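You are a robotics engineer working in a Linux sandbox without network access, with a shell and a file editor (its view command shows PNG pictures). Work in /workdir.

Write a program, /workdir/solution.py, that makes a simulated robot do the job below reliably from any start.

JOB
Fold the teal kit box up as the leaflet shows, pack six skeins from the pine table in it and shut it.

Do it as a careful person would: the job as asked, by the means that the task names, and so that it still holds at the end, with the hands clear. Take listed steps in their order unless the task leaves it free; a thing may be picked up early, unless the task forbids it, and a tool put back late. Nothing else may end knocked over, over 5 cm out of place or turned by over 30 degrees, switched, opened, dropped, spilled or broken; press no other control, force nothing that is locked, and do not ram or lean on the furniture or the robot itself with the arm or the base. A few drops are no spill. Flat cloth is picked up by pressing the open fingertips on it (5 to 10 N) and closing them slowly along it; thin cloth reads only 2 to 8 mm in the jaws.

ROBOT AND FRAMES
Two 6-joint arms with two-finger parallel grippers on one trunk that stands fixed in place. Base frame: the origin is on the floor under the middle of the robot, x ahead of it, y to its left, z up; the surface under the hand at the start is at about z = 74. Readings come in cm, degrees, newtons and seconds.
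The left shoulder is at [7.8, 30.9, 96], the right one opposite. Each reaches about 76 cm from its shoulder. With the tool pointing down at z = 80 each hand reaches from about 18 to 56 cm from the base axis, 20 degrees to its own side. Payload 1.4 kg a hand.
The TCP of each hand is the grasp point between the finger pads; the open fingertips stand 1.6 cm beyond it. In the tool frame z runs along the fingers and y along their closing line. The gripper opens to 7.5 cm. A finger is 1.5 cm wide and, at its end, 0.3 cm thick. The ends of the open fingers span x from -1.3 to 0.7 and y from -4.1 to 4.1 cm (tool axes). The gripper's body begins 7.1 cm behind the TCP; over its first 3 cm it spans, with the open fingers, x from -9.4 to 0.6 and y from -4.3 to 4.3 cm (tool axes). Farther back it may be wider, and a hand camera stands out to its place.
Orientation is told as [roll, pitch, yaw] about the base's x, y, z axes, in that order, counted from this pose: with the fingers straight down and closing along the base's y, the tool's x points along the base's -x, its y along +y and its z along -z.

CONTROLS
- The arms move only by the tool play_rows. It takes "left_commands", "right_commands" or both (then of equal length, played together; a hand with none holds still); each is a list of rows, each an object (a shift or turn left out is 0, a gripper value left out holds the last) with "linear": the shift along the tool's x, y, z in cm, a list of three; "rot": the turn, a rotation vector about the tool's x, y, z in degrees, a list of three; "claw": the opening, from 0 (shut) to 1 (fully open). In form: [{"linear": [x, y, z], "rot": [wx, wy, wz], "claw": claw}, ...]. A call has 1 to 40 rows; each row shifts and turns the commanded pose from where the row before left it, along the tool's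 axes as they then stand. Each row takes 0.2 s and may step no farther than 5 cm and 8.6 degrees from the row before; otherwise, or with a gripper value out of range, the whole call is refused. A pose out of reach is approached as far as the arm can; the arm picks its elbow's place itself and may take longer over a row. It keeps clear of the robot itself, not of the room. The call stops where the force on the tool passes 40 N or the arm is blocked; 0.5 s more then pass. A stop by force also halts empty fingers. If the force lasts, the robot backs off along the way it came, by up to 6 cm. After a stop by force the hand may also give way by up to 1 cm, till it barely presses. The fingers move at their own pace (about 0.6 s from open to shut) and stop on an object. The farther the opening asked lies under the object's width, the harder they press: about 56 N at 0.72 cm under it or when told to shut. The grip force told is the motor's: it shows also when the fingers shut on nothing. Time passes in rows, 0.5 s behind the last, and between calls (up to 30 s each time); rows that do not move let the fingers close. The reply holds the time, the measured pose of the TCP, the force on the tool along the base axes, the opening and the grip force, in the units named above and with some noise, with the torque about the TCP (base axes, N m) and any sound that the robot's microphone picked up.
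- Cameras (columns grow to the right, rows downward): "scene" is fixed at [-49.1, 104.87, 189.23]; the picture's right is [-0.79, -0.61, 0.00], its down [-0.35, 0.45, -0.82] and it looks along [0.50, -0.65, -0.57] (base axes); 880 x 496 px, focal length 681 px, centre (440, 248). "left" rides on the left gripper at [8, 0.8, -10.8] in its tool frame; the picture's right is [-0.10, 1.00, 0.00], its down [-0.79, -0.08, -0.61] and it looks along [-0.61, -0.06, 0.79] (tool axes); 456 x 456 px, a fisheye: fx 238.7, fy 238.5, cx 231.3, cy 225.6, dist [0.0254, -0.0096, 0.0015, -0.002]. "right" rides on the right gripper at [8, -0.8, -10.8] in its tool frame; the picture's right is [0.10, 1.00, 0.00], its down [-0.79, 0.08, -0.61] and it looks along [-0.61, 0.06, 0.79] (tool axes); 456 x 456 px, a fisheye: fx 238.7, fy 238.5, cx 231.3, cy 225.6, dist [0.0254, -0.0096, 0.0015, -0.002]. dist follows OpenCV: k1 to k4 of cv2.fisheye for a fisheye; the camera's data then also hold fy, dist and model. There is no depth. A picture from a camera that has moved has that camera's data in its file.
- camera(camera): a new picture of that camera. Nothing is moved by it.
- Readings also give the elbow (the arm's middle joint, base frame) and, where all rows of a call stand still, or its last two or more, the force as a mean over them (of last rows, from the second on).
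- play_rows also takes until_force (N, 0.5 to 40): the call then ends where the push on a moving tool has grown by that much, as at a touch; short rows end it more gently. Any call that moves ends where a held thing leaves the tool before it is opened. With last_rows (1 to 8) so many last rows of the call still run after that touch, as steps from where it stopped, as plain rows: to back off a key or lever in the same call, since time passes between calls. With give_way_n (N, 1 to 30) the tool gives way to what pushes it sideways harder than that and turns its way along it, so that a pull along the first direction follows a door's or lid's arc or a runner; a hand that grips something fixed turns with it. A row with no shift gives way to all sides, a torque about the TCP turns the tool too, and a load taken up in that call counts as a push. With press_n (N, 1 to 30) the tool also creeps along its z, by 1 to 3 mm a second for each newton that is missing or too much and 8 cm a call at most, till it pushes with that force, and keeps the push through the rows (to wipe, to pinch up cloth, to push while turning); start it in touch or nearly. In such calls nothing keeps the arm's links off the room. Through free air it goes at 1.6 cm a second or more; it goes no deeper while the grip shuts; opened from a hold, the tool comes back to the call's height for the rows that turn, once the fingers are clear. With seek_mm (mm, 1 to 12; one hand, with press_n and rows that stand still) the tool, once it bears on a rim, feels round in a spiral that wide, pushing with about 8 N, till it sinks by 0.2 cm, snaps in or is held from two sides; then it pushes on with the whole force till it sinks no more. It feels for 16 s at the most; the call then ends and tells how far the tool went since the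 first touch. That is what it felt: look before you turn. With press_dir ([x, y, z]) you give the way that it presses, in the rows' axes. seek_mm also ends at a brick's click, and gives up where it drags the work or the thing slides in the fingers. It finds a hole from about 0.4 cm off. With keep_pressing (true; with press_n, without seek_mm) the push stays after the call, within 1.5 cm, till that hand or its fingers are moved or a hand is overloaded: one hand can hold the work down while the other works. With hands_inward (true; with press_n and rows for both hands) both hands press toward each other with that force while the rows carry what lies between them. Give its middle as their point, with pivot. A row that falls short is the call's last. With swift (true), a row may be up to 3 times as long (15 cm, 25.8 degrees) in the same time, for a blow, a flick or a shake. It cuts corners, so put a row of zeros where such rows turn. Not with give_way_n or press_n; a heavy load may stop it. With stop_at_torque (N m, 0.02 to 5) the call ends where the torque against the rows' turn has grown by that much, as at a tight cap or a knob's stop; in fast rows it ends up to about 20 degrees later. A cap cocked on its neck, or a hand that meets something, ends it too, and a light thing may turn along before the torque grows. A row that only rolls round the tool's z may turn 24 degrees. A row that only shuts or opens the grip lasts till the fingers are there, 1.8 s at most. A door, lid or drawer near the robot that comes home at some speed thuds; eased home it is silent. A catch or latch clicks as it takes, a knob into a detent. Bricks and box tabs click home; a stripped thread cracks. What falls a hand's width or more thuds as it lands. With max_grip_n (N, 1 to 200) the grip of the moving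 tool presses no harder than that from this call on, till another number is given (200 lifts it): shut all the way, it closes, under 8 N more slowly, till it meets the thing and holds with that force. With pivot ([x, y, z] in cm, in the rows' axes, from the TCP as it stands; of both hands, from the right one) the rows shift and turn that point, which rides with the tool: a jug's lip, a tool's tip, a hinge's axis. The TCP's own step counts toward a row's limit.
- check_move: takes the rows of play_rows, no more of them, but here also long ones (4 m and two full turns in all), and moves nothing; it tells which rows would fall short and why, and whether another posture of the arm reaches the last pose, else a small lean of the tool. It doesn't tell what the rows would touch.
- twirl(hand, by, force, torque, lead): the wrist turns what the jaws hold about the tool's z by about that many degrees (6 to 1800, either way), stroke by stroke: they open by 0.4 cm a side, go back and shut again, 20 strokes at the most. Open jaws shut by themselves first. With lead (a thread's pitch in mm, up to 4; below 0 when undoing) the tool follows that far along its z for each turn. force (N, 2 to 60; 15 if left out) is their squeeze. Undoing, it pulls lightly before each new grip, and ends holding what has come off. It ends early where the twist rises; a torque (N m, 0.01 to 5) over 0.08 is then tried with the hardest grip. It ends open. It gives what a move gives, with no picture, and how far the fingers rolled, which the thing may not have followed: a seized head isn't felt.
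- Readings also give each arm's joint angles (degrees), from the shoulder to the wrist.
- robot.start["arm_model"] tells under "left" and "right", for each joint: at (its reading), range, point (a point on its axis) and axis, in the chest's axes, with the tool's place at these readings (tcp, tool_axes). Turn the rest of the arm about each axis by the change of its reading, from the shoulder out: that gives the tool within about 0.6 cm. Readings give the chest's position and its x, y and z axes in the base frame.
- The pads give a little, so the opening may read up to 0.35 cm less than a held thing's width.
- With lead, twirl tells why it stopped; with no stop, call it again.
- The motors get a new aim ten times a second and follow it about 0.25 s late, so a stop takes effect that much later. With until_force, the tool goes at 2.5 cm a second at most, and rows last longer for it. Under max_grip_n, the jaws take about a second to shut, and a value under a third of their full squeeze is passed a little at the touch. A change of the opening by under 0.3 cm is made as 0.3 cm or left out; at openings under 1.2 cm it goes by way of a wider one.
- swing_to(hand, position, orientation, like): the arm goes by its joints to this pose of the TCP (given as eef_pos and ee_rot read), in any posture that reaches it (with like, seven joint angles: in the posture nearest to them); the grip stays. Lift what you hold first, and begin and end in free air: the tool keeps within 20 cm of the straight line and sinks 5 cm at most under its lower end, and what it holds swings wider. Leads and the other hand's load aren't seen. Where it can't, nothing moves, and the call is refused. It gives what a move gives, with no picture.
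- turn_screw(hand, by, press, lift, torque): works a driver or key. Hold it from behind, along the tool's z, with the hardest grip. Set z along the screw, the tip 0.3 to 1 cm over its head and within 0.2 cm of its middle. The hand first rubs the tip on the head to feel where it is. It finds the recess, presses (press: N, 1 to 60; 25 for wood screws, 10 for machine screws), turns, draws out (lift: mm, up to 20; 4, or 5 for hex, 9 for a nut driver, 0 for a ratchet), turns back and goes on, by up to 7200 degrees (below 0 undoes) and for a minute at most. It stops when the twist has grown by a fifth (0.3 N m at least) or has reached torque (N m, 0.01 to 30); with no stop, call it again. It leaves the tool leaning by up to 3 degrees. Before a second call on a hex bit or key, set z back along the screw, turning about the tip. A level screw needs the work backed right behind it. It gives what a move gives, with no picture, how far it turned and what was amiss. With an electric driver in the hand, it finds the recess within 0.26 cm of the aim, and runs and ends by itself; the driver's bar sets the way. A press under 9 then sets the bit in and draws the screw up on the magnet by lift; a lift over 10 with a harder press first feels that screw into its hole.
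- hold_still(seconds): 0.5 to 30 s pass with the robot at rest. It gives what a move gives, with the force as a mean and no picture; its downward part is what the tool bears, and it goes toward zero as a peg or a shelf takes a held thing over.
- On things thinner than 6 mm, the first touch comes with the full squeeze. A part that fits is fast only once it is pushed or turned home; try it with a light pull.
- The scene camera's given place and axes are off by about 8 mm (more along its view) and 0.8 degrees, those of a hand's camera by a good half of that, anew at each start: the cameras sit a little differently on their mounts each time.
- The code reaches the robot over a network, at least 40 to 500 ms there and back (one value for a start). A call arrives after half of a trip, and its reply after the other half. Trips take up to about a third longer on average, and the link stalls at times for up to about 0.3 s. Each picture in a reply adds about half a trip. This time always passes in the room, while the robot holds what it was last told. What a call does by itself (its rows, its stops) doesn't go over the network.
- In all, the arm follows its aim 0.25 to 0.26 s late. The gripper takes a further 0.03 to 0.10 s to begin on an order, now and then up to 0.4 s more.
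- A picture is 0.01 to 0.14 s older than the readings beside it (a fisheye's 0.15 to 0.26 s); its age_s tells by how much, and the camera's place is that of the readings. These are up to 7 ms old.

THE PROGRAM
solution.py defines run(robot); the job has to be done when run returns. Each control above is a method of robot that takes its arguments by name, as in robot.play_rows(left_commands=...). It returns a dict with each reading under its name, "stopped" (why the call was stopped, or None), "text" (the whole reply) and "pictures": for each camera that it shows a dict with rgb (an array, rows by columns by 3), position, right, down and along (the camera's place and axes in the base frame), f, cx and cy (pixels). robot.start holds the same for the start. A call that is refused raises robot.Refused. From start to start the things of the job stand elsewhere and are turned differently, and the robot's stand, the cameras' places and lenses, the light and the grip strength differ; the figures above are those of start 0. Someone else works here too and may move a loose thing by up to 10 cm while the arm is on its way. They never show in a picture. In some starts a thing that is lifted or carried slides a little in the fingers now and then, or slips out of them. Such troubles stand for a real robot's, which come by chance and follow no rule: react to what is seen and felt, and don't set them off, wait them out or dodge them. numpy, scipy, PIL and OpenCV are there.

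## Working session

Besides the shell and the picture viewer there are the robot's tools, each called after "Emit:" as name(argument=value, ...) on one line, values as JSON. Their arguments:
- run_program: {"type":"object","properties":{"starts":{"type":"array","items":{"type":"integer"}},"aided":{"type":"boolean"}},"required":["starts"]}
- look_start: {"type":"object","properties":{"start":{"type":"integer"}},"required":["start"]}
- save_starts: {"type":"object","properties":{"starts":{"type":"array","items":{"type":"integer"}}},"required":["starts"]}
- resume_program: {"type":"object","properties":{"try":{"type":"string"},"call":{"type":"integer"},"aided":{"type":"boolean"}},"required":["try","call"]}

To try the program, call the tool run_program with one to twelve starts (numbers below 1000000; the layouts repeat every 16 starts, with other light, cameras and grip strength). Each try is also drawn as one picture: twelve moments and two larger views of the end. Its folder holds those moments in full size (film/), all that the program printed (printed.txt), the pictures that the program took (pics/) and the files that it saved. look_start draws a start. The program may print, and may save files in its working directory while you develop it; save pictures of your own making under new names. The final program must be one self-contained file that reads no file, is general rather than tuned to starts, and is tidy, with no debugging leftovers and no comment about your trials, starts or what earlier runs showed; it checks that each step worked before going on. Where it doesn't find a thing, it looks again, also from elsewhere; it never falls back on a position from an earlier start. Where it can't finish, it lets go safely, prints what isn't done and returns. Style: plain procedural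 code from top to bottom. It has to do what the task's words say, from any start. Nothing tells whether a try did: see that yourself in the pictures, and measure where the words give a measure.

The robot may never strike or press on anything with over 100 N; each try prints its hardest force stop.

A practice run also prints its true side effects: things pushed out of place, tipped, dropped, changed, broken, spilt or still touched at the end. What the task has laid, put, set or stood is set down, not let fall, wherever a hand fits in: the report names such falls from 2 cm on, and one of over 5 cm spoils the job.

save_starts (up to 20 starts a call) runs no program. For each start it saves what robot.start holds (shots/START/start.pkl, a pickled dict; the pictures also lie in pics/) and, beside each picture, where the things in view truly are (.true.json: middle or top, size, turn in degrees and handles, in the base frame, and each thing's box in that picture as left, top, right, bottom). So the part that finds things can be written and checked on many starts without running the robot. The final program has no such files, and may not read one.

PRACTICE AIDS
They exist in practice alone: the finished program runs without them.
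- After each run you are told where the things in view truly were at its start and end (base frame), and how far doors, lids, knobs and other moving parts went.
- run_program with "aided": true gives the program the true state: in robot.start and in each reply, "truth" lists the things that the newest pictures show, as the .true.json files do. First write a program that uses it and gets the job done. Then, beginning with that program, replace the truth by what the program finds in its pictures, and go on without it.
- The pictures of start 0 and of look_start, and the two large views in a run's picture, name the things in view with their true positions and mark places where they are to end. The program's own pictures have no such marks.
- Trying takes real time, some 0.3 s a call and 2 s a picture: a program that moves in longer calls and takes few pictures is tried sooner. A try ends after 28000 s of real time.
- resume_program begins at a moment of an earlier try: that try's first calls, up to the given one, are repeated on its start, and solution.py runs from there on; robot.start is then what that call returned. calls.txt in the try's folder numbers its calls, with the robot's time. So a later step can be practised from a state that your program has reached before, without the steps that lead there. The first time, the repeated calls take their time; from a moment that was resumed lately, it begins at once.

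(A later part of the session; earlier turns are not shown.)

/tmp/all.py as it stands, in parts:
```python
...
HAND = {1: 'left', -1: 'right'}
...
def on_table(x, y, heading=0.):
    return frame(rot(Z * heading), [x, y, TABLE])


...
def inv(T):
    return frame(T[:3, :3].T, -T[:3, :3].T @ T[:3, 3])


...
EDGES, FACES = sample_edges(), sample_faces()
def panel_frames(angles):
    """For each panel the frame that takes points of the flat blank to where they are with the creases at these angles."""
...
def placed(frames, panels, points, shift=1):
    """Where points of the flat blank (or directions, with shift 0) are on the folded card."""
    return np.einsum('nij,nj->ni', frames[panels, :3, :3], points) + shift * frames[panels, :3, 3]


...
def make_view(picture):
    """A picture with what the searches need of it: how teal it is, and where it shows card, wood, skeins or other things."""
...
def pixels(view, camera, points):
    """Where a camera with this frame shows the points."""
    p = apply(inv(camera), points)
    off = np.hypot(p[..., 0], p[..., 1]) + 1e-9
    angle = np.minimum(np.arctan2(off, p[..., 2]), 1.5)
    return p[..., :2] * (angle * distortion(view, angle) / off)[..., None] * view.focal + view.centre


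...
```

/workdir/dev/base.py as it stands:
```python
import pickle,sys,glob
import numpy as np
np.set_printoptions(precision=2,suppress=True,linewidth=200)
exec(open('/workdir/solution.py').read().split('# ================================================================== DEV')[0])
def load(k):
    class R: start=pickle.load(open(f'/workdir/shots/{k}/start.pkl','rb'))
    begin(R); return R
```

```bash
cd /workdir && cat src/e_seeing.py && ls src && wc -l src/*
```

```text
# ------------------------------------------------------------------ looking

CALIBRATION_VIEWS = [((-1, 6, 20), (-90, 6, 0)), ((5, -3, 18), (-90, 40, 0)), ((9, 2, 16), (-90, 15, -30)), ((-4, 4, 16), (0, 0, -135)),
                     ((2, 0, 10), (-125, 25, 98)), ((0, 3, 14), (-90, 38, 90)), ((0, 12, 16), (-90, 8, 90))]
TOUCH_HEIGHT = .14      # where fingertips are read that press lightly on the card
SKEIN_VIEWS = [((-4, 23, 19), (0, 0, 0)), ((11, 17, 17), (-15, 12, 0)), ((-7, 20, 17), (0, -10, 35)), ((6, 6, 18), (-30, 15, 0))]


def photo(s):
    return S.robot.camera(camera=HAND[s])['pictures'][HAND[s]]


def picture(s):
    """A new picture from a hand that has come to rest, and the true frame of its camera."""
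    for _ in range(4):
        view = make_view(photo(s))
        if np.linalg.norm((read_pose(S.reply, s) @ S.lens[s] - view.pose)[:3, 3]) < .15:
            break
        wait(.5)
    return view, true_pose(s) @ S.hand[s].mount @ S.lens[s]


def sound(fit):
    return fit.matched >= 25 and fit.share > .5 and fit.astray < .05 and fit.spread[:2].max() < .35


def find_box(view, camera, angles, doubt, spans, panels=None):
    """Fit the box to a picture, near where it was or else anywhere around; None if it isn't found."""
    for wide in (False, True):
        box = S.box @ search_box(view, inv(S.box) @ camera, angles, 18, 48) if wide else S.box
        fit = fit_card(view, inv(box) @ camera, angles, doubt, spans, panels=panels)
        if sound(fit):
            fit.box = box @ fit.box
            return fit
    return None


def fit_hands(sights, touches):
    """Set the errors of both arms and the box's place from sights of the flat blank and touches on it; gives the worst misfit."""
    def misses(v):
        rows = []
        for s, error in zip(HAND, v[3:].reshape(2, 15)):
            def pose(q):
                return frame(p=error[6:9]) @ chain(s, q + error[:6])[0]

            for sight in sights[s]:
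                E = inv(pose(sight.joints) @ nudge(error[9:])) @ on_table(*v[:3]) @ sight.camera @ inv(S.lens[s])
                rows.append(np.r_[E[:3, 3] / .1, rotvec(E[:3, :3]) / .22])
            rows += [[((pose(joints) @ TIP)[2, 3] - TABLE - TOUCH_HEIGHT) / .05] for joints in touches[s]]
            ahead = np.array([0, 15, 100, 65, 90, 0])
            rows += [error[:6] / [.6, .6, .8, 2.5, 2, 3], error[9:] / [.4, .4, .4, .25, .25, .25],
                     np.r_[(pose(ahead) - chain(s, ahead)[0])[:3, 3] / .4, error[6:9] / 2]]
        return np.concatenate(rows)

    best = least_squares(misses, np.r_[S.box[:2, 3], heading_of(S.box), np.zeros(30)], max_nfev=8)
    S.box = on_table(*best.x[:3])
    for s, error in zip(HAND, best.x[3:].reshape(2, 15)):
        S.hand[s].offset, S.hand[s].shift, S.hand[s].mount = error[:6], error[6:9], nudge(error[9:])
        start_afresh(s)
    return np.abs(best.fun).max() * .1


def map_table(sights):
    """Set S.room: how far each point of MAP is from the table's edges and from what stands on it, skeins apart."""
    votes = np.zeros(MAP.shape[:2])
    for sight in sights:
        bare = cv2.morphologyEx(np.uint8(sight.view.wood | sight.view.red), cv2.MORPH_CLOSE, np.ones((5, 5)))
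        votes += lookup(bare, pixels(sight.view, S.box @ sight.camera, MAP))
    blank = cv2.dilate(np.uint8(BLANK[cell(apply(inv(S.box), MAP))] >= 0), np.ones((7, 7)))
    free = cv2.morphologyEx(blank | (votes >= np.maximum(1, .35 * cv2.dilate(votes, np.ones((13, 13))))), cv2.MORPH_OPEN, np.ones((9, 9)))
    parts = label(free)[0]
    S.room = distance_transform_edt(binary_fill_holes(parts == np.bincount(parts[free > 0]).argmax())) * MAP_STEP


def touch_floor(s):
    """Set the shut fingertips lightly on the flat blank; gives the joint angles that are read there."""
    def at(z, down=0.):
        return waypoint(s, stance(-90, 8, 90), [-3, 6, z], push=-down * Z)

    travel(s, at(9))
    go(s, at(2), at(.2), at(-.2, 3.5), speed=6)
    joints = true_joints(s) - S.hand[s].offset
    rise(s, 9)
    home(s)
    return joints


def calibrate():
    """Look at the flat blank from several sides and touch it, to learn where it lies and how far off the arms' readings are."""
    for _ in range(3):
        sights = {s: [] for s in HAND}
        for s in HAND:
            for point, turn in CALIBRATION_VIEWS:
                travel(s, waypoint(s, stance(*turn), point, OPEN, axes=MIDDLE))
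                view, camera = picture(s)
                fit = find_box(view, camera, {}, (.01, .01, 2, 4), (30, 20, 12, 8, 5, 3, 2.5, 2.5))
                if fit:
                    S.box = fit.box
                    sights[s].append(SimpleNamespace(view=view, camera=fit.camera, joints=true_joints(s) - S.hand[s].offset))
            home(s)
        if min(map(len, sights.values())) >= 5 and fit_hands(sights, {s: [] for s in HAND}) < .8:
            fit_hands(sights, {s: [touch_floor(s)] for s in HAND})
            return map_table(sights[1] + sights[-1])
    raise GiveUp('the flat box was not found')


def make_out(view, camera, angles, free):
    """Fit the box's place and the free creases to a picture, beginning with these angles; None if that doesn't work."""
    loose = [k for crease in free for k in carried_by(crease)]
    base = find_box(view, camera, angles, (1.5, 4, .1, .2), (14, 9, 6, 4, 2.5), [k for k in INDEX.values() if k not in loose])
    if not base:
        return None
    eye = inv(base.box) @ camera
    for crease in free:
        guess, tries = angles.get(crease, 0), np.arange(-51, 130, 3.)
        angles[crease] = tries[np.argmax([agreement(view, eye, {**angles, crease: a}) - abs(a - guess) / 60 for a in tries])]
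    fit = fit_card(view, eye, angles, (.3, 1, .1, .2), (4, 3, 2.5), free)
    fit.box = base.box @ fit.box
    return fit if sound(fit) else None


def look(s, free=(), states=({},), unsure=3):
    """Bring the box's place and the free creases up to date from a hand's picture; tells whether that worked.

    states are the ways in which the box may be folded by now, the likeliest first; the picture decides between them.
    """
    view, camera = picture(s)
    fits = [make_out(view, camera, {**S.angles, **state}, sorted(free, key=INDEX.get)) for state in states]
    fit = max(filter(None, fits), key=lambda fit: agreement(view, fit.camera, fit.angles) + 3 * (fit is fits[0]), default=None)
    if not fit or max(fit.unsure.values(), default=0) > unsure:
        return False
    S.box, S.angles = fit.box, fit.angles
    return True


BOX_VIEWS = [((0, 8, 18), (-90, 6, 0)), ((-4, 10, 18), (-90, 5, 55)), ((4, 10, 17), (-90, 12, -25)), ((-6, 2, 17), (0, 0, 0))]


def inspect(s, free=(), states=({},)):
    """Look at the box from above with one hand, from one place after another if need be; the other hand has to be away."""
    card = np.concatenate([placed(panel_frames({**S.angles, **state}), EDGES.panel, EDGES.point) for state in states])
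    higher = max(0, card[card[:, 0] < 12, 2].max() - 13)
    for unsure in (3, 10):
        for point, turn in BOX_VIEWS:
            axes = on_table(np.clip(S.box[0, 3], 34, 42), np.clip(S.box[1, 3], -6, 8))
            travel(s, waypoint(s, stance(*turn), point + Z * higher, OPEN, axes=axes))
            if look(s, free, states, unsure):
                return
    raise GiveUp('the box could not be made out')


def in_box(point):
    """Whether a point in box axes is over the box's floor."""
    return np.all(np.abs(point[:2]) < [6.9, 9.65])


def loose_skeins(view, camera):
    """The skeins in a picture that lie on the pine table."""
    return [p for p in skeins_in(view, camera)
            if on_map(S.room, [p])[0] > .5 and np.linalg.norm(p - camera[:3, 3]) < 55 and not in_box(apply(inv(S.box), p))]


def find_skeins(count):
    """The places of the skeins on the pine table, the nearest to the robot first; it looks on till it has seen `count`."""
    found = []
    for point, turn in SKEIN_VIEWS * 2:
        for s in HAND:
            travel(s, waypoint(s, stance(*turn), point, OPEN, axes=MIDDLE))
            found += [p for p in loose_skeins(*picture(s)) if all(np.linalg.norm(p - known) > 3.5 for known in found)]
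            home(s)
        if len(found) >= count:
            break
    return sorted(found, key=lambda p: p[0])


def packed_skeins(s):
    """Look into the box from two places; gives the middle of each skein's underside, in box axes."""
    inspect(s)
    eyes, tops = [], []
    for y in (6, -3):
        travel(s, waypoint(s, stance(), [4.5, y, 16], OPEN))
        view, camera = picture(s)
        eye = inv(S.box) @ camera
        ways = rays(view, eye, cores_in(view))
        eyes.append(eye[:3, 3])
        tops.append(eye[:3, 3] + ways * (CARD + SKEIN_HEIGHT - eye[2, 3]) / ways[:, 2:])
    home(s)
    found = []
    for first in tops[0]:
        second = min(tops[1], key=lambda p: np.linalg.norm(p - first), default=first)
        shares = np.linalg.lstsq(np.column_stack([first - eyes[0], eyes[1] - second]), eyes[1] - eyes[0], rcond=None)[0]
        found.append(eyes[0] + shares[0] * (first - eyes[0]) if np.linalg.norm(first - second) < 2 else first)
    return [top - Z * SKEIN_HEIGHT for top in found if in_box(top)]

a_geometry.py
b_card.py
c_vision.py
d_motion.py
dev.py
e_seeing.py
f_space.py
g_walls.py
h_front.py
i_back.py
j_pack.py
k_shut.py
t_cal.py
t_cal2.py
t_cal3.py
t_cal4.py
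t_cal5.py
t_flat.py
t_map.py
t_map2.py
z_run.py
  142 src/a_geometry.py
  107 src/b_card.py
  190 src/c_vision.py
  196 src/d_motion.py
  130 src/dev.py
  194 src/e_seeing.py
  222 src/f_space.py
  114 src/g_walls.py
  141 src/h_front.py
  189 src/i_back.py
   76 src/j_pack.py
  130 src/k_shut.py
   39 src/t_cal.py
   32 src/t_cal2.py
   45 src/t_cal3.py
   11 src/t_cal4.py
   43 src/t_cal5.py
   24 src/t_flat.py
   12 src/t_map.py
   28 src/t_map2.py
   49 src/z_run.py
 2114 total
```

```bash
cd /workdir && ls runs | tail -30 && ls shots && cat src/dev.py && cat dev/show.py && cat src/z_run.py
```

```text
076_start14
077_start14
078_start14
079_start14
080_start14
081_start14
082_start18
082_start19
082_start20
082_start21
082_start22
082_start23
082_start24
082_start25
082_start26
082_start27
082_start29
082_start30
083_start13
083_start17
083_start28
083_start31
083_start32
083_start35
083_start36
083_start38
083_start41
083_start44
083_start47
083_start48
0
1
10
11
12
13
14
15
2
3
4
5
6
7
8
9


# ================================================================== DEV ONLY
import pickle, sys, glob, traceback
DEV = SimpleNamespace(calls=0, shots=[], ang={}, box=None, skeins=[], quiet=0, seen={}, n=0, track=[])
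NAMES = {'front wall': 'front', 'wall top': 'rim', 'inner wall': 'inner', 'back wall': 'back', 'lid': 'lid', 'lid flap': 'flap'}
for _s in HAND:
    NAMES.update({HAND[_s] + ' side': ('side', _s), HAND[_s] + ' front ear': ('front ear', _s), HAND[_s] + ' back ear': ('back ear', _s), HAND[_s] + ' lid wing': ('wing', _s)})
def short(n): return n if isinstance(n, str) else {'side': 's', 'front ear': 'fe', 'back ear': 'be', 'wing': 'w'}[n[0]] + 'RL'[n[1] > 0]
def fmt(v, d=1): return ','.join(f'{x:.{d}f}' for x in np.ravel(v))
def log(*a):
    with open('log.txt', 'a') as f: print(*a, file=f)
def truth(r):
    DEV.seen = {}
    for t in r.get('truth', []):
        if t['name'] == 'teal kit box': DEV.box = t['centre'] + [t['yaw'] + 90, t['tilt']]
        elif t['name'][13:] in NAMES: DEV.seen[NAMES[t['name'][13:]]] = t['now']
    sk = [t['centre'] + [t['tilt']] for t in r.get('truth', []) if t['name'] == 'skein']
    DEV.skeins = sk
    for t in r.get('truth', []):
        for n, d in (('lid', 11.1), ('lid flap', 19.4)):
            if t['name'] == 'teal kit box ' + n and 'back' not in DEV.seen and DEV.box and DEV.box[4] < 3:
                p = apply(inv(on_table(DEV.box[0], DEV.box[1], DEV.box[3])), t['centre'])
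                c = apply(panel_frames({**DEV.ang, **DEV.seen, 'back': 0})[INDEX[NAMES[n]]], [6.9 + d, 0, .125])
                DEV.seen['back'] = np.degrees(np.angle(complex(p[0] - 6.9, p[2] - .125) / complex(c[0] - 6.9, c[2] - .125)))
    DEV.changed = {n: a for n, a in DEV.seen.items() if abs(a - DEV.ang.get(n, 0)) > .7}
    DEV.ang.update(DEV.changed)
def felt(s):
    h = S.hand[s]; q = joints_for(s, read_pose(S.reply, s)); give = joints_for(s, h.sent) - q - SAG
    T, pts, axs = chain(s, q); J = np.cross(axs, apply(T @ TIP, Y * h.goal.side) - pts) / 100
    return S.box[:3, :3].T @ np.linalg.lstsq(np.degrees(J / STIFF[:, None]) / DRAG[:, None], give / DRAG - np.clip(h.way, -1, 1) * .7, rcond=None)[0] * [1, s, 1]
def where():
    st = [f for f in traceback.extract_stack()[:-1] if f.name not in ('call', 'play', 'move', 'go', 'w_call', 'w_play', 'picture', 'w_picture', '<lambda>', 'w_look', 'where', '<listcomp>', '<dictcomp>')]
    return '<'.join(f'{f.name}:{f.lineno}' if i < 1 or st[-1].name in ('travel', 'rise', 'wait', 'grip', 'settle') else f.name for i, f in enumerate(st[::-1][:2]))
def state(hands):
    out = []
    for s in hands:
        h = S.hand[s]; e = S.box[:3, :3].T @ (true_pose(s) @ TIP - h.goal.pose)[:3, 3] * [1, s, 1]
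        out.append(f'{"RL"[s > 0]} {fmt(fingertip(s), 2)} e{fmt(e)} F{fmt(felt(s), 0)} o{opening(s):.1f}')
    return ' '.join(out)
def tstate():
    b = DEV.box and fmt(DEV.box)
    out = ('' if b == getattr(DEV, 'lastbox', 0) else f'box {b} ') + ' '.join(f'{short(n)}={a:.0f}' for n, a in DEV.changed.items())
    DEV.lastbox = b
    return out
_call = call
def w_call(control, **a):
    r = _call(control, **a); DEV.calls += 1; truth(r)
    extra = [l for l in r['text'].split('\n') if l and not l.startswith(('time', 'left_', 'right_', 'chest', 'left joints', 'right joints', 'stops so'))]
    if control == 'swing_to': pass
    elif control != 'camera':
        hands = [s for s in HAND if HAND[s] + '_commands' in a] or [s for s in HAND if S.hand[s].goal.pose[2, 3] < 89] or HAND
        log(DEV.calls, where(), state(hands), '|', tstate())
        for s in hands: h = S.hand[s]; DEV.track.append(dict(s=s, at=where(), want=h.joints.copy(), got=true_joints(s), read=joints_for(s, read_pose(r, s)), sent=joints_for(s, h.sent), way=h.way.copy(), push=h.goal.push, stop=r['stopped']))
    elif DEV.changed: log(DEV.calls, 'camera |', tstate())
    if extra: log('   TEXT', extra)
    return r
call = w_call
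def photo(s):
    r = S.robot.camera(camera=HAND[s]); DEV.calls += 1; truth(r); DEV.pic = r['pictures'][HAND[s]]
    if DEV.changed: log(DEV.calls, 'camera |', tstate())
    return DEV.pic
_picture = picture
def w_picture(s):
    view, camera = _picture(s)
    DEV.shots.append(dict(s=s, call=DEV.calls, at=where(), pic=DEV.pic, camera=camera, box=S.box, angles=dict(S.angles), tbox=DEV.box, ang={**DEV.ang, **DEV.seen}, skeins=DEV.skeins))
    return view, camera
picture = w_picture
_look = look
def w_look(s, free=(), *a):
    ok = _look(s, free, *a); DEV.shots[-1].update(after=S.box, angles_after=dict(S.angles), free=free)
    log(f'   LOOK#{len(DEV.shots) - 1}', 'RL'[s > 0], where(), ok, fmt([*S.box[:2, 3], heading_of(S.box)]), 'true', DEV.box and fmt(DEV.box),
        *[f'{short(n)}={S.angles.get(n, 0):.1f}({DEV.seen.get(n, DEV.ang.get(n, 0)):.1f}{"" if n in DEV.seen else "?"})' for n in free], f'fit {DEV.fit.matched}/{DEV.fit.share:.2f}/{DEV.fit.astray:.2f}/{DEV.fit.spread[:2].max():.2f}')
    return ok
look = w_look
_fit_card = fit_card
def fit_card(*a, **k):
    DEV.fit = _fit_card(*a, **k); return DEV.fit
_back_off = back_off
def back_off():
    log('   BACKOFF', repr(sys.exc_info()[1])); _back_off()
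_find_skeins = find_skeins
def find_skeins(n):
    f = _find_skeins(n); log('   SKEINS', *[fmt(p[:2]) for p in f]); return f
_packed = packed_skeins
def packed_skeins(s):
    f = _packed(s); log('   INSIDE', *[fmt(p) for p in f], 'true', *[fmt(np.r_[apply(inv(on_table(DEV.box[0], DEV.box[1], DEV.box[3])), p[:3]) - Z * 1.35, p[3]]) for p in DEV.skeins if DEV.box and in_box(apply(inv(S.box), p[:3]))]); return f
_best = best_grasp
def best_grasp(s, place, others):
    g = _best(s, place, others); log('   GRASP', fmt(place), fmt(g)); return g
_fit_hands = fit_hands
def fit_hands(sights, touches):
    before = [fmt((frame(p=S.hand[s].shift) @ chain(s, q + S.hand[s].offset)[0] @ TIP)[2, 3] - TABLE, 2) for s in HAND for q in touches[s]]
    w = _fit_hands(sights, touches); log('   CAL', [len(v) for v in sights.values()], before, f'{w:.2f}', fmt([*S.box[:2, 3], heading_of(S.box)]), *[fmt(np.r_[h.offset, h.shift]) for h in S.hand.values()]); return w
_joints_at = joints_at
def joints_at(s, pose):
    q = _joints_at(s, pose); D = inv(frame(p=S.hand[s].shift) @ chain(s, q)[0] @ TIP) @ pose
    if sys._getframe(1).f_code.co_name == 'command_for' and (np.linalg.norm(D[:3, 3]) > .2 or np.linalg.norm(rotvec(D[:3, :3])) > 3) and DEV.n != DEV.calls:
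        DEV.n = DEV.calls; log('   LIMIT', 'RL'[s > 0], fmt(q - S.hand[s].offset, 0), fmt([np.linalg.norm(D[:3, 3]), np.linalg.norm(rotvec(D[:3, :3]))]))
    return q
def plain(v):
    return v
def mark(tag):
    log('MARK', tag, 'call', DEV.calls, 'time', S.reply['time'], '|', ' '.join(f'{short(n)}={a:.0f}' for n, a in DEV.ang.items() if abs(a) > .7))
    pickle.dump((tag, {k: v for k, v in vars(S).items() if k != 'robot'} | {'reply': {k: v for k, v in S.reply.items() if k != 'pictures'}},
                 {k: v for k, v in vars(DEV).items() if k not in ('shots', 'fit', 'pic', 'track')}), open(f'state_{tag}.pkl', 'wb'))
def run(robot):
    steps = [f for f, _ in STEPS]; names = [f.__name__ for f in steps]; first = 0
    if robot.start['time'] > 0:
        r = robot.start
        for f in sorted(glob.glob('/workdir/runs/*/state_*.pkl'))[::-1]:
            try: d = pickle.load(open(f, 'rb'))
            except Exception: continue
            if isinstance(d, tuple) and abs(d[1]['reply']['time'] - r['time']) < 1.5 and all(np.allclose(d[1]['reply'][h + '_eef_pos'], r[h + '_eef_pos'], atol=.05) for h in HAND.values()):
                vars(S).update(d[1]); vars(DEV).update(d[2]); S.robot = robot; log('resumed', f); first = names.index(d[0].replace('failed_', '')) + ('failed' not in d[0])
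                if 'failed' in d[0]:
                    S.angles.update(DEV.ang); S.box = on_table(DEV.box[0], DEV.box[1], DEV.box[3])
                    for s in HAND: rise(s, 22); home(s)
                break
        else: return log('NO STATE')
    else:
        begin(robot); truth(robot.start)
    try:
        for f in steps[first:first + 1 if UNTIL == 'one' else names.index(UNTIL) + 1 if UNTIL else None]:
            f(); mark(f.__name__)
        log('FINISHED')
    except (GiveUp, Mishap, robot.Refused) as e:
        log('GAVE UP', repr(e)); print('GAVE UP', repr(e)); mark('failed_' + f.__name__)
    finally:
        pickle.dump(DEV.shots, open('shots.pkl', 'wb')); pickle.dump(DEV.track, open('track.pkl', 'wb'))
# show.py RUN "idx list" [cols] [scale] [overlay 0/1] -> tmp/v.png
exec(open('/workdir/dev/base.py').read())
run=glob.glob(f'/workdir/runs/{sys.argv[1]}*')[0]
shots=pickle.load(open(run+'/shots.pkl','rb')); idx=eval(sys.argv[2]); cols=int(sys.argv[3]) if len(sys.argv)>3 else 3
sc=float(sys.argv[4]) if len(sys.argv)>4 else 1; ov=len(sys.argv)>5 and sys.argv[5]!='0'
ims=[]
for i in idx:
    d=shots[i]; im=cv2.resize(np.ascontiguousarray(d['pic']['rgb']),None,fx=sc,fy=sc,interpolation=cv2.INTER_CUBIC)
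    if ov:
        v=make_view(d['pic']); box=d.get('after',d['box']); e=expected_edges(v,inv(box)@d['camera'],d['ang'] if sys.argv[5]=='2' else d.get('angles_after',d['angles']))
        for p in e.uv: cv2.circle(im,tuple(np.rint((p+.5)*sc-.5).astype(int)),1,(255,255,0),-1)
    cv2.putText(im,f"{i%len(shots)} {d['at'][:30]}",(3,14),0,.45,(255,255,255),1); ims.append(im)
while len(ims)%cols: ims.append(ims[0]*0)
cv2.imwrite('/workdir/tmp/v.png',np.vstack([np.hstack(ims[k:k+cols]) for k in range(0,len(ims),cols)])[...,::-1])
# ------------------------------------------------------------------ the job

def begin(robot):
    S.robot, S.reply, S.clicks = robot, robot.start, 0
    S.arm = {s: arm_model(robot.start, s) for s in HAND}
    S.straight = {s: chain(s, np.array([0, 0, 90, 0, 90, 0])) for s in HAND}
    S.hand = {s: SimpleNamespace(offset=np.zeros(6), shift=np.zeros(3), mount=np.eye(4), way=np.zeros(6), goal=SimpleNamespace(gap=OPEN))
              for s in HAND}
    S.lens = {s: inv(read_pose(robot.start, s)) @ make_view(robot.start['pictures'][HAND[s]]).pose for s in HAND}
    S.box, S.angles = MIDDLE, {}
    for s in HAND:
        start_afresh(s)


def get_ready():
    for s in HAND:
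        home(s)
    calibrate()
    S.place = working_place()
    make_room(S.place)


def fold_sides():
    s = first_side()
    fold_side(s)
    shift_box(s, S.place)
    fold_side(-s)


def fold_front_ears():
    for s in HAND:
        fold_ear(s, 'front ear', bend_front_ear)


STEPS = [(get_ready, 'making room'), (fold_sides, 'the sides'), (fold_front_ears, 'the front ears'),
         (start_front, 'the front wall'), (lock_front, 'the inner wall'), (fold_back_ears, 'the back ears'),
         (start_back, 'the back wall'), (fold_left_wing, 'the left wing'), (fold_right_wing, 'the right wing'), (fold_flap, 'the flap'),
         (pack, 'packing'), (shut, 'shutting the lid')]


def run(robot):
    begin(robot)
    for k, (step, _) in enumerate(STEPS):
        try:
            step()
        except (GiveUp, Mishap, robot.Refused, ValueError) as reason:
            print(f'Stopped: {reason}. Not done: ' + ', '.join(name for _, name in STEPS[k:]) + '.')
            back_off()
            return
```

Emit:
save_starts(starts=[200,201,202,203,204,205,206,207,208,209,210,211,212,213,214,215,216,217,218,219])

```text
shots/200: start.pkl, pics/000_scene.true.json, pics/000_right.true.json, pics/000_left.true.json
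shots/201: start.pkl, pics/000_scene.true.json, pics/000_right.true.json, pics/000_left.true.json
shots/202: start.pkl, pics/000_scene.true.json, pics/000_right.true.json, pics/000_left.true.json
shots/203: start.pkl, pics/000_scene.true.json, pics/000_right.true.json, pics/000_left.true.json
shots/204: start.pkl, pics/000_scene.true.json, pics/000_right.true.json, pics/000_left.true.json
shots/205: start.pkl, pics/000_scene.true.json, pics/000_right.true.json, pics/000_left.true.json
shots/206: start.pkl, pics/000_scene.true.json, pics/000_right.true.json, pics/000_left.true.json
shots/207: start.pkl, pics/000_scene.true.json, pics/000_right.true.json, pics/000_left.true.json
shots/208: start.pkl, pics/000_scene.true.json, pics/000_right.true.json, pics/000_left.true.json
shots/209: start.pkl, pics/000_scene.true.json, pics/000_right.true.json, pics/000_left.true.json
shots/210: start.pkl, pics/000_scene.true.json, pics/000_right.true.json, pics/000_left.true.json
shots/211: start.pkl, pics/000_scene.true.json, pics/000_right.true.json, pics/000_left.true.json
shots/212: start.pkl, pics/000_scene.true.json, pics/000_right.true.json, pics/000_left.true.json
shots/213: start.pkl, pics/000_scene.true.json, pics/000_right.true.json, pics/000_left.true.json
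shots/214: start.pkl, pics/000_scene.true.json, pics/000_right.true.json, pics/000_left.true.json
shots/215: start.pkl, pics/000_scene.true.json, pics/000_right.true.json, pics/000_left.true.json
shots/216: start.pkl, pics/000_scene.true.json, pics/000_right.true.json, pics/000_left.true.json
shots/217: start.pkl, pics/000_scene.true.json, pics/000_right.true.json, pics/000_left.true.json
shots/218: start.pkl, pics/000_scene.true.json, pics/000_right.true.json, pics/000_left.true.json
shots/219: start.pkl, pics/000_scene.true.json, pics/000_right.true.json, pics/000_left.true.json
```

```bash
cd /workdir && cat > tmp/cast.py <<'E'
exec(open('/workdir/dev/base.py').read())
import os
rows=[]
for run in sorted(glob.glob('/workdir/runs/08[23]_*')):
    shots=pickle.load(open(run+'/shots.pkl','rb'))
    for s,i in ((1,0),(-1,7)):
        d=shots[i]; assert d['s']==s
        v=make_view(d['pic']); rgb=d['pic']['rgb'].astype(float)
        box=on_table(*d['tbox'][:2],d['tbox'][3]) if d['tbox'] else d['box']
        uv=pixels(v,inv(box)@d['camera'],placed(panel_frames({}),FACES.panel,FACES.point))
        ok=np.all((uv>0)&(uv<455),1); uv=uv[ok].astype(int)
        c=np.median(rgb[uv[:,1],uv[:,0]],0)
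        w=(rgb[...,0]>rgb[...,2]+15)&(rgb[...,1]>.6*rgb[...,0])
        print(os.path.basename(run),s,'card',c,'frac',v.card[uv[:,1],uv[:,0]].mean().round(2),'wood',np.median(rgb[w],0),(v.wood[w]).mean().round(2))
E
python3 tmp/cast.py
```

```text
082_start18 1 card [47. 98. 95.] frac 0.84 wood [132. 104.  68.] 0.59
082_start18 -1 card [ 57. 118. 116.] frac 0.97 wood [158. 120.  78.] 0.49
082_start19 1 card [39. 83. 87.] frac 0.81 wood [116. 101.  79.] 0.57
082_start19 -1 card [43. 94. 92.] frac 0.94 wood [138. 116.  80.] 0.58
082_start20 1 card [41. 84. 82.] frac 0.73 wood [119.  98.  65.] 0.71
082_start20 -1 card [44. 96. 99.] frac 0.98 wood [130. 105.  70.] 0.6
082_start21 1 card [40. 89. 89.] frac 0.89 wood [133. 107.  78.] 0.6
082_start21 -1 card [ 51. 109. 110.] frac 0.92 wood [159. 131.  92.] 0.59
082_start22 1 card [ 57. 132. 144.] frac 0.93 wood [148. 121.  90.] 0.68
082_start22 -1 card [ 58. 123. 127.] frac 0.87 wood [147. 116.  80.] 0.62
082_start23 1 card [ 48. 112. 117.] frac 0.97 wood [140. 123.  92.] 0.58
082_start23 -1 card [ 50. 112. 114.] frac 0.92 wood [135. 107.  70.] 0.63
082_start24 1 card [42. 96. 96.] frac 0.9 wood [123. 103.  75.] 0.59
082_start24 -1 card [ 51. 111. 118.] frac 0.96 wood [140. 109.  78.] 0.55
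082_start25 1 card [36. 74. 71.] frac 0.95 wood [114.  86.  58.] 0.54
082_start25 -1 card [45. 92. 89.] frac 0.92 wood [127.  98.  64.] 0.64
082_start26 1 card [34. 76. 75.] frac 0.98 wood [112.  89.  54.] 0.57
082_start26 -1 card [37. 81. 81.] frac 0.88 wood [113.  87.  53.] 0.68
082_start27 1 card [47. 94. 91.] frac 0.94 wood [131.  99.  64.] 0.56
082_start27 -1 card [44. 93. 96.] frac 0.87 wood [118.  91.  60.] 0.6
082_start29 1 card [41. 92. 91.] frac 0.87 wood [124. 104.  74.] 0.61
082_start29 -1 card [ 44. 101. 105.] frac 0.93 wood [125. 104.  69.] 0.68
082_start30 1 card [40. 86. 91.] frac 0.97 wood [115.  93.  68.] 0.59
082_start30 -1 card [ 46. 100. 100.] frac 0.89 wood [126. 101.  71.] 0.55
083_start13 1 card [39. 85. 81.] frac 0.91 wood [116.  95.  60.] 0.64
083_start13 -1 card [38. 80. 76.] frac 0.95 wood [110.  86.  54.] 0.67
083_start17 1 card [ 50. 102. 100.] frac 0.94 wood [148. 113.  83.] 0.58
083_start17 -1 card [41. 85. 81.] frac 0.98 wood [120.  89.  58.] 0.55
083_start28 1 card [ 53. 111. 110.] frac 0.96 wood [156. 133.  96.] 0.6
083_start28 -1 card [42. 91. 90.] frac 0.94 wood [139. 114.  82.] 0.56
083_start31 1 card [ 43.  97. 103.] frac 0.98 wood [111.  89.  68.] 0.65
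083_start31 -1 card [ 42. 101. 107.] frac 0.93 wood [115.  94.  65.] 0.71
083_start32 1 card [42. 93. 94.] frac 0.82 wood [122. 107.  80.] 0.59
083_start32 -1 card [41. 89. 88.] frac 0.91 wood [146. 123.  88.] 0.56
083_start35 1 card [ 57. 120. 120.] frac 0.84 wood [166. 138.  97.] 0.56
083_start35 -1 card [ 49. 112. 117.] frac 0.94 wood [150. 125.  88.] 0.5
083_start36 1 card [ 53. 109. 105.] frac 0.75 wood [151. 122.  83.] 0.59
083_start36 -1 card [ 58.  122.5 124. ] frac 0.95 wood [169. 137.  91.] 0.52
083_start38 1 card [ 58. 130. 137.] frac 0.91 wood [137. 114.  86.] 0.64
083_start38 -1 card [ 62. 125. 121.] frac 0.86 wood [140. 110.  75.] 0.58
083_start41 1 card [ 48. 117. 132.] frac 0.95 wood [139. 123.  97.] 0.27
083_start41 -1 card [ 58. 131. 142.] frac 0.93 wood [163. 138.  98.] 0.47
083_start44 1 card [ 48. 115. 128.] frac 0.96 wood [164. 140.  98.] 0.79
083_start44 -1 card [ 47. 116. 127.] frac 0.91 wood [143. 123.  88.] 0.51
083_start47 1 card [ 37. 103. 116.] frac 0.98 wood [133. 125.  90.] 0.05
083_start47 -1 card [ 46. 108. 113.] frac 0.93 wood [135. 112.  75.] 0.69
083_start48 1 card [42. 95. 97.] frac 0.81 wood [125. 108.  77.] 0.65
083_start48 -1 card [ 50. 113. 114.] frac 0.9 wood [166. 143. 105.] 0.58
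```

```bash
cd /workdir && cat > tmp/cast.py <<'E'
exec(open('/workdir/dev/base.py').read())
import os
grid=np.array([(x, y, 0) for x in np.arange(-24, 36, .5) for y in np.arange(-22, 23, .5)])
inside=placed(panel_frames({}),FACES.panel,FACES.point)
dist=np.linalg.norm(grid[:,None,:2]-inside[:,:2],axis=2).min(1)
ring=grid[(dist>2.5)&(dist<4.5)]
for run in sorted(glob.glob('/workdir/runs/08[23]_*')):
    shots=pickle.load(open(run+'/shots.pkl','rb'))
    for s,i in ((1,0),(-1,7)):
        d=shots[i]; assert d['s']==s
        v=make_view(d['pic']); rgb=d['pic']['rgb'].astype(float)
        box=on_table(*d['tbox'][:2],d['tbox'][3]) if d['tbox'] else d['box']
        def samp(P):
            uv=pixels(v,inv(box)@d['camera'],P); ok=np.all((uv>0)&(uv<455),1); uv=uv[ok].astype(int); return uv[:,1],uv[:,0]
        c=np.median(rgb[v.card],0)
        r=samp(ring); w=rgb[r]; keep=(w[:,0]>w[:,2]+10)&(w[:,1]>.6*w[:,0]); w=np.median(w[keep],0)
        f=np.median(rgb[400:450,120:170].reshape(-1,3),0)
        print(os.path.basename(run)[4:],'RL'[s>0],'card %.3f %.3f %3d'%(c[0]/c[1],c[2]/c[1],c[1]),'wood %.3f %.3f %3d'%(w[0]/w[1],w[2]/w[1],w[1]),'%.2f'%v.wood[r][keep].mean(),'| norm %.3f %.3f'%(w[0]/w[1]/(c[0]/c[1])*.45,w[2]/w[1]/(c[2]/c[1])), 'area %.2f'%v.card.mean())
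E
python3 tmp/cast.py; python3 dev/show.py 083_start47 "[0,3,7,10]" 4 .8 0; ls shots/200/pics
```

```text
start18 L card 0.469 0.990  98 wood 1.367 0.612  98 0.95 | norm 1.311 0.619 area 0.17
start18 R card 0.483 0.983 118 wood 1.350 0.618 123 0.95 | norm 1.257 0.629 area 0.24
start19 L card 0.432 1.091  88 wood 1.216 0.706 102 0.84 | norm 1.267 0.647 area 0.19
start19 R card 0.449 1.000  89 wood 1.241 0.655 116 0.95 | norm 1.243 0.655 area 0.23
start20 L card 0.448 1.034  87 wood 1.284 0.636  88 0.95 | norm 1.289 0.615 area 0.13
start20 R card 0.458 1.031  96 wood 1.239 0.681 113 0.88 | norm 1.216 0.661 area 0.24
start21 L card 0.449 1.022  89 wood 1.247 0.658 115 0.91 | norm 1.248 0.644 area 0.17
start21 R card 0.464 1.018 110 wood 1.309 0.655 111 0.90 | norm 1.271 0.643 area 0.20
start22 L card 0.435 1.099 131 wood 1.240 0.688 125 0.96 | norm 1.282 0.626 area 0.17
start22 R card 0.444 1.089 124 wood 1.283 0.664 113 0.92 | norm 1.302 0.610 area 0.22
start23 L card 0.421 1.070 114 wood 1.194 0.667 129 0.97 | norm 1.276 0.623 area 0.23
start23 R card 0.455 1.036 110 wood 1.254 0.658 114 0.94 | norm 1.242 0.635 area 0.18
start24 L card 0.438 1.052  96 wood 1.263 0.653  95 0.93 | norm 1.299 0.620 area 0.18
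start24 R card 0.450 1.063 111 wood 1.315 0.648 108 0.99 | norm 1.314 0.610 area 0.22
start25 L card 0.486 0.959  74 wood 1.346 0.630  81 0.95 | norm 1.245 0.656 area 0.19
start25 R card 0.484 0.968  93 wood 1.280 0.634  93 0.95 | norm 1.190 0.656 area 0.19
start26 L card 0.453 1.000  75 wood 1.301 0.578  83 0.97 | norm 1.292 0.578 area 0.25
start26 R card 0.464 0.988  84 wood 1.307 0.591  88 0.98 | norm 1.267 0.598 area 0.16
start27 L card 0.500 0.979  94 wood 1.258 0.613  93 0.89 | norm 1.132 0.626 area 0.26
start27 R card 0.457 1.021  94 wood 1.302 0.640  86 0.86 | norm 1.281 0.626 area 0.16
start29 L card 0.435 1.022  92 wood 1.210 0.645 107 0.94 | norm 1.253 0.631 area 0.17
start29 R card 0.422 1.049 102 wood 1.182 0.682 110 0.90 | norm 1.262 0.650 area 0.22
start30 L card 0.453 1.058  86 wood 1.284 0.674  95 0.76 | norm 1.274 0.637 area 0.22
start30 R card 0.459 1.061  98 wood 1.312 0.677  96 0.69 | norm 1.286 0.638 area 0.20
start13 L card 0.459 0.965  85 wood 1.194 0.634  93 0.94 | norm 1.171 0.658 area 0.19
start13 R card 0.475 0.950  80 wood 1.259 0.612  85 0.96 | norm 1.193 0.644 area 0.23
start17 L card 0.476 0.990 103 wood 1.346 0.626 107 0.91 | norm 1.273 0.632 area 0.19
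start17 R card 0.494 0.953  85 wood 1.372 0.593  86 0.94 | norm 1.250 0.622 area 0.24
start28 L card 0.464 1.009 112 wood 1.283 0.625 120 0.96 | norm 1.244 0.619 area 0.17
start28 R card 0.467 1.011  90 wood 1.216 0.681 116 0.94 | norm 1.172 0.674 area 0.23
start31 L card 0.431 1.059 102 wood 1.246 0.664 128 0.94 | norm 1.300 0.627 area 0.23
start31 R card 0.429 1.071  98 wood 1.239 0.673 102 0.91 | norm 1.301 0.628 area 0.17
start32 L card 0.417 1.031  96 wood 1.226 0.656  93 0.93 | norm 1.324 0.636 area 0.15
start32 R card 0.461 1.000  89 wood 1.283 0.623 106 0.96 | norm 1.253 0.623 area 0.22
start35 L card 0.459 1.041 122 wood 1.221 0.669 136 0.80 | norm 1.197 0.643 area 0.19
start35 R card 0.443 1.075 106 wood 1.211 0.696 123 0.73 | norm 1.229 0.647 area 0.23
start36 L card 0.474 1.000 114 wood 1.331 0.636 118 0.91 | norm 1.264 0.636 area 0.14
start36 R card 0.467 1.016 122 wood 1.285 0.639 144 0.97 | norm 1.237 0.629 area 0.23
start38 L card 0.444 1.068 133 wood 1.256 0.664 125 0.95 | norm 1.274 0.622 area 0.18
start38 R card 0.456 1.032 125 wood 1.327 0.635 104 0.87 | norm 1.309 0.615 area 0.22
start41 L card 0.412 1.143 119 wood 1.124 0.739 153 0.36 | norm 1.229 0.646 area 0.19
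start41 R card 0.435 1.092 131 wood 1.200 0.674 135 0.63 | norm 1.241 0.618 area 0.19
start44 L card 0.417 1.122 115 wood 1.178 0.698 129 0.89 | norm 1.270 0.622 area 0.16
start44 R card 0.400 1.122 115 wood 1.117 0.724 145 0.51 | norm 1.257 0.646 area 0.22
start47 L card 0.368 1.132 106 wood 1.073 0.718 124 0.01 | norm 1.312 0.634 area 0.22
start47 R card 0.426 1.056 108 wood 1.229 0.657 118 0.93 | norm 1.298 0.622 area 0.18
start48 L card 0.423 1.041  97 wood 1.216 0.663  99 0.94 | norm 1.295 0.637 area 0.15
start48 R card 0.434 1.035 113 wood 1.207 0.645 138 0.94 | norm 1.252 0.623 area 0.22
000_left.json
000_left.png
000_left.true.json
000_right.json
000_right.png
000_right.true.json
000_scene.json
000_scene.png
000_scene.true.json
```

```bash
cd /workdir && python3 - <<'E'
import pickle,numpy as np,cv2
ims=[]
for k in range(200,220):
    d=pickle.load(open(f'shots/{k}/start.pkl','rb'))
    for h in ('left','right'):
        im=cv2.resize(d['pictures'][h]['rgb'],(190,190),interpolation=cv2.INTER_AREA); cv2.putText(im,f'{k}{h[0]}',(2,12),0,.4,(255,255,255),1); ims.append(im)
cv2.imwrite('tmp/w.png',np.vstack([np.hstack(ims[k:k+8]) for k in range(0,40,8)])[...,::-1])
E
```

```text
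(no output)
```

View /workdir/tmp/w.png

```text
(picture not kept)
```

```bash
cd /workdir && cat > tmp/cast2.py <<'E'
exec(open('/workdir/dev/base.py').read())
import os
for run in ['083_start41','083_start44','082_start25','082_start27','083_start47']:
    shots=pickle.load(open('/workdir/runs/'+run+'/shots.pkl','rb'))
    for s in HAND:
        out=[]
        for d in shots:
            if d['s']!=s: continue
            v=make_view(d['pic']); rgb=d['pic']['rgb'].astype(float)
            c=np.median(rgb[v.card],0); out.append([c[0]/c[1],c[2]/c[1],c[1],v.card.mean(),v.wood.mean()])
        out=np.array(out); print(run,s,len(out),'first',out[0],'cal',np.median(out[:7],0),'p5',np.percentile(out,5,0),'p95',np.percentile(out,95,0))
E
python3 tmp/cast2.py; grep -n "LOOK.*False\|BACKOFF\|TEXT" runs/083_start41/log.txt | cut -c1-220
```

```text
083_start41 1 69 first [  0.41   1.14 119.     0.19   0.08] cal [  0.41   1.14 130.     0.2    0.09] p5 [ 0.39  1.09 87.    0.09  0.03] p95 [  0.42   1.15 145.     0.27   0.16]
083_start41 -1 67 first [  0.44   1.09 131.     0.19   0.15] cal [  0.41   1.11 133.     0.21   0.14] p5 [ 0.4   1.02 82.6   0.07  0.08] p95 [  0.44   1.12 159.7    0.27   0.36]
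083_start44 1 58 first [  0.42   1.12 115.     0.16   0.2 ] cal [  0.41   1.12 123.     0.21   0.18] p5 [ 0.39  1.06 83.85  0.1   0.13] p95 [  0.42   1.13 140.15   0.24   0.23]
083_start44 -1 55 first [  0.4    1.12 115.     0.22   0.11] cal [  0.39   1.13 120.     0.24   0.09] p5 [ 0.38  1.08 74.2   0.08  0.08] p95 [  0.42   1.14 135.     0.28   0.31]
082_start25 1 55 first [ 0.49  0.96 74.    0.19  0.19] cal [ 0.48  0.98 80.    0.2   0.19] p5 [ 0.43  0.9  57.4   0.09  0.1 ] p95 [ 0.49  1.   82.6   0.26  0.28]
082_start25 -1 55 first [ 0.48  0.97 93.    0.19  0.19] cal [ 0.47  0.99 93.    0.21  0.17] p5 [ 0.44  0.95 65.7   0.07  0.11] p95 [  0.48   1.05 106.     0.27   0.36]
082_start27 1 50 first [ 0.5   0.98 94.    0.26  0.22] cal [ 0.49  0.98 93.    0.26  0.24] p5 [ 0.46  0.89 65.    0.07  0.23] p95 [ 0.51  1.   97.55  0.29  0.36]
082_start27 -1 57 first [ 0.46  1.02 94.    0.16  0.26] cal [ 0.45  1.02 86.    0.23  0.26] p5 [ 0.41  0.95 52.6   0.08  0.21] p95 [ 0.46  1.07 86.4   0.25  0.47]
083_start47 1 21 first [  0.37   1.13 106.     0.22   0.01] cal [  0.37   1.14 117.     0.22   0.01] p5 [  0.36   1.11 106.     0.17   0.01] p95 [  0.38   1.15 131.     0.34   0.04]
083_start47 -1 21 first [  0.43   1.06 108.     0.18   0.22] cal [  0.42   1.06 113.     0.23   0.19] p5 [  0.41   1.05 101.     0.17   0.1 ] p95 [  0.43   1.07 121.     0.3    0.33]
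171:   LOOK#45 L inspect:782<folded False 40.6,-3.0,-0.7 true 40.7,-2.9,74.2,-1.0,0.0 sL=0.0(94.8) feL=0.0(-41.9) beL=0.0(-41.9) fit 121/0.97/0.00/0.14
173:   LOOK#46 L inspect:782<folded False 40.6,-3.0,-0.7 true 40.7,-2.9,74.2,-1.0,0.0 sL=0.0(94.8) feL=0.0(-41.9) beL=0.0(-41.9) fit 120/0.88/0.00/0.15
175:   LOOK#47 L inspect:782<folded False 40.6,-3.0,-0.7 true 40.7,-2.9,74.2,-1.0,0.0 sL=0.0(94.8) feL=0.0(-41.9) beL=0.0(-41.9) fit 122/0.90/0.00/0.14
177:   LOOK#48 L inspect:782<folded False 40.6,-3.0,-0.7 true 40.7,-2.9,74.2,-1.0,0.0 sL=0.0(94.8) feL=0.0(-41.9) beL=0.0(-41.9) fit 61/0.92/0.00/0.17
233:   LOOK#55 R inspect:782<folded False 40.3,-3.1,-1.9 true 40.8,-2.9,74.2,-2.0,0.0 front=0.0(21.2) fit 124/0.78/0.00/0.14
261:   TEXT ['stopped in row 1 (left hand): the held thing left the tool; the commanded pose is now the measured one']
272:   TEXT ['heard: click, click']
572:   BACKOFF Mishap('no skein in the jaws')
754:   LOOK#134 L inspect:782<check False 35.0,-0.7,0.3 true 34.7,-0.3,74.1,0.0,0.0 back=44.2(87.2) lid=0.0(93.2) fit 22/0.28/0.03/0.28
```

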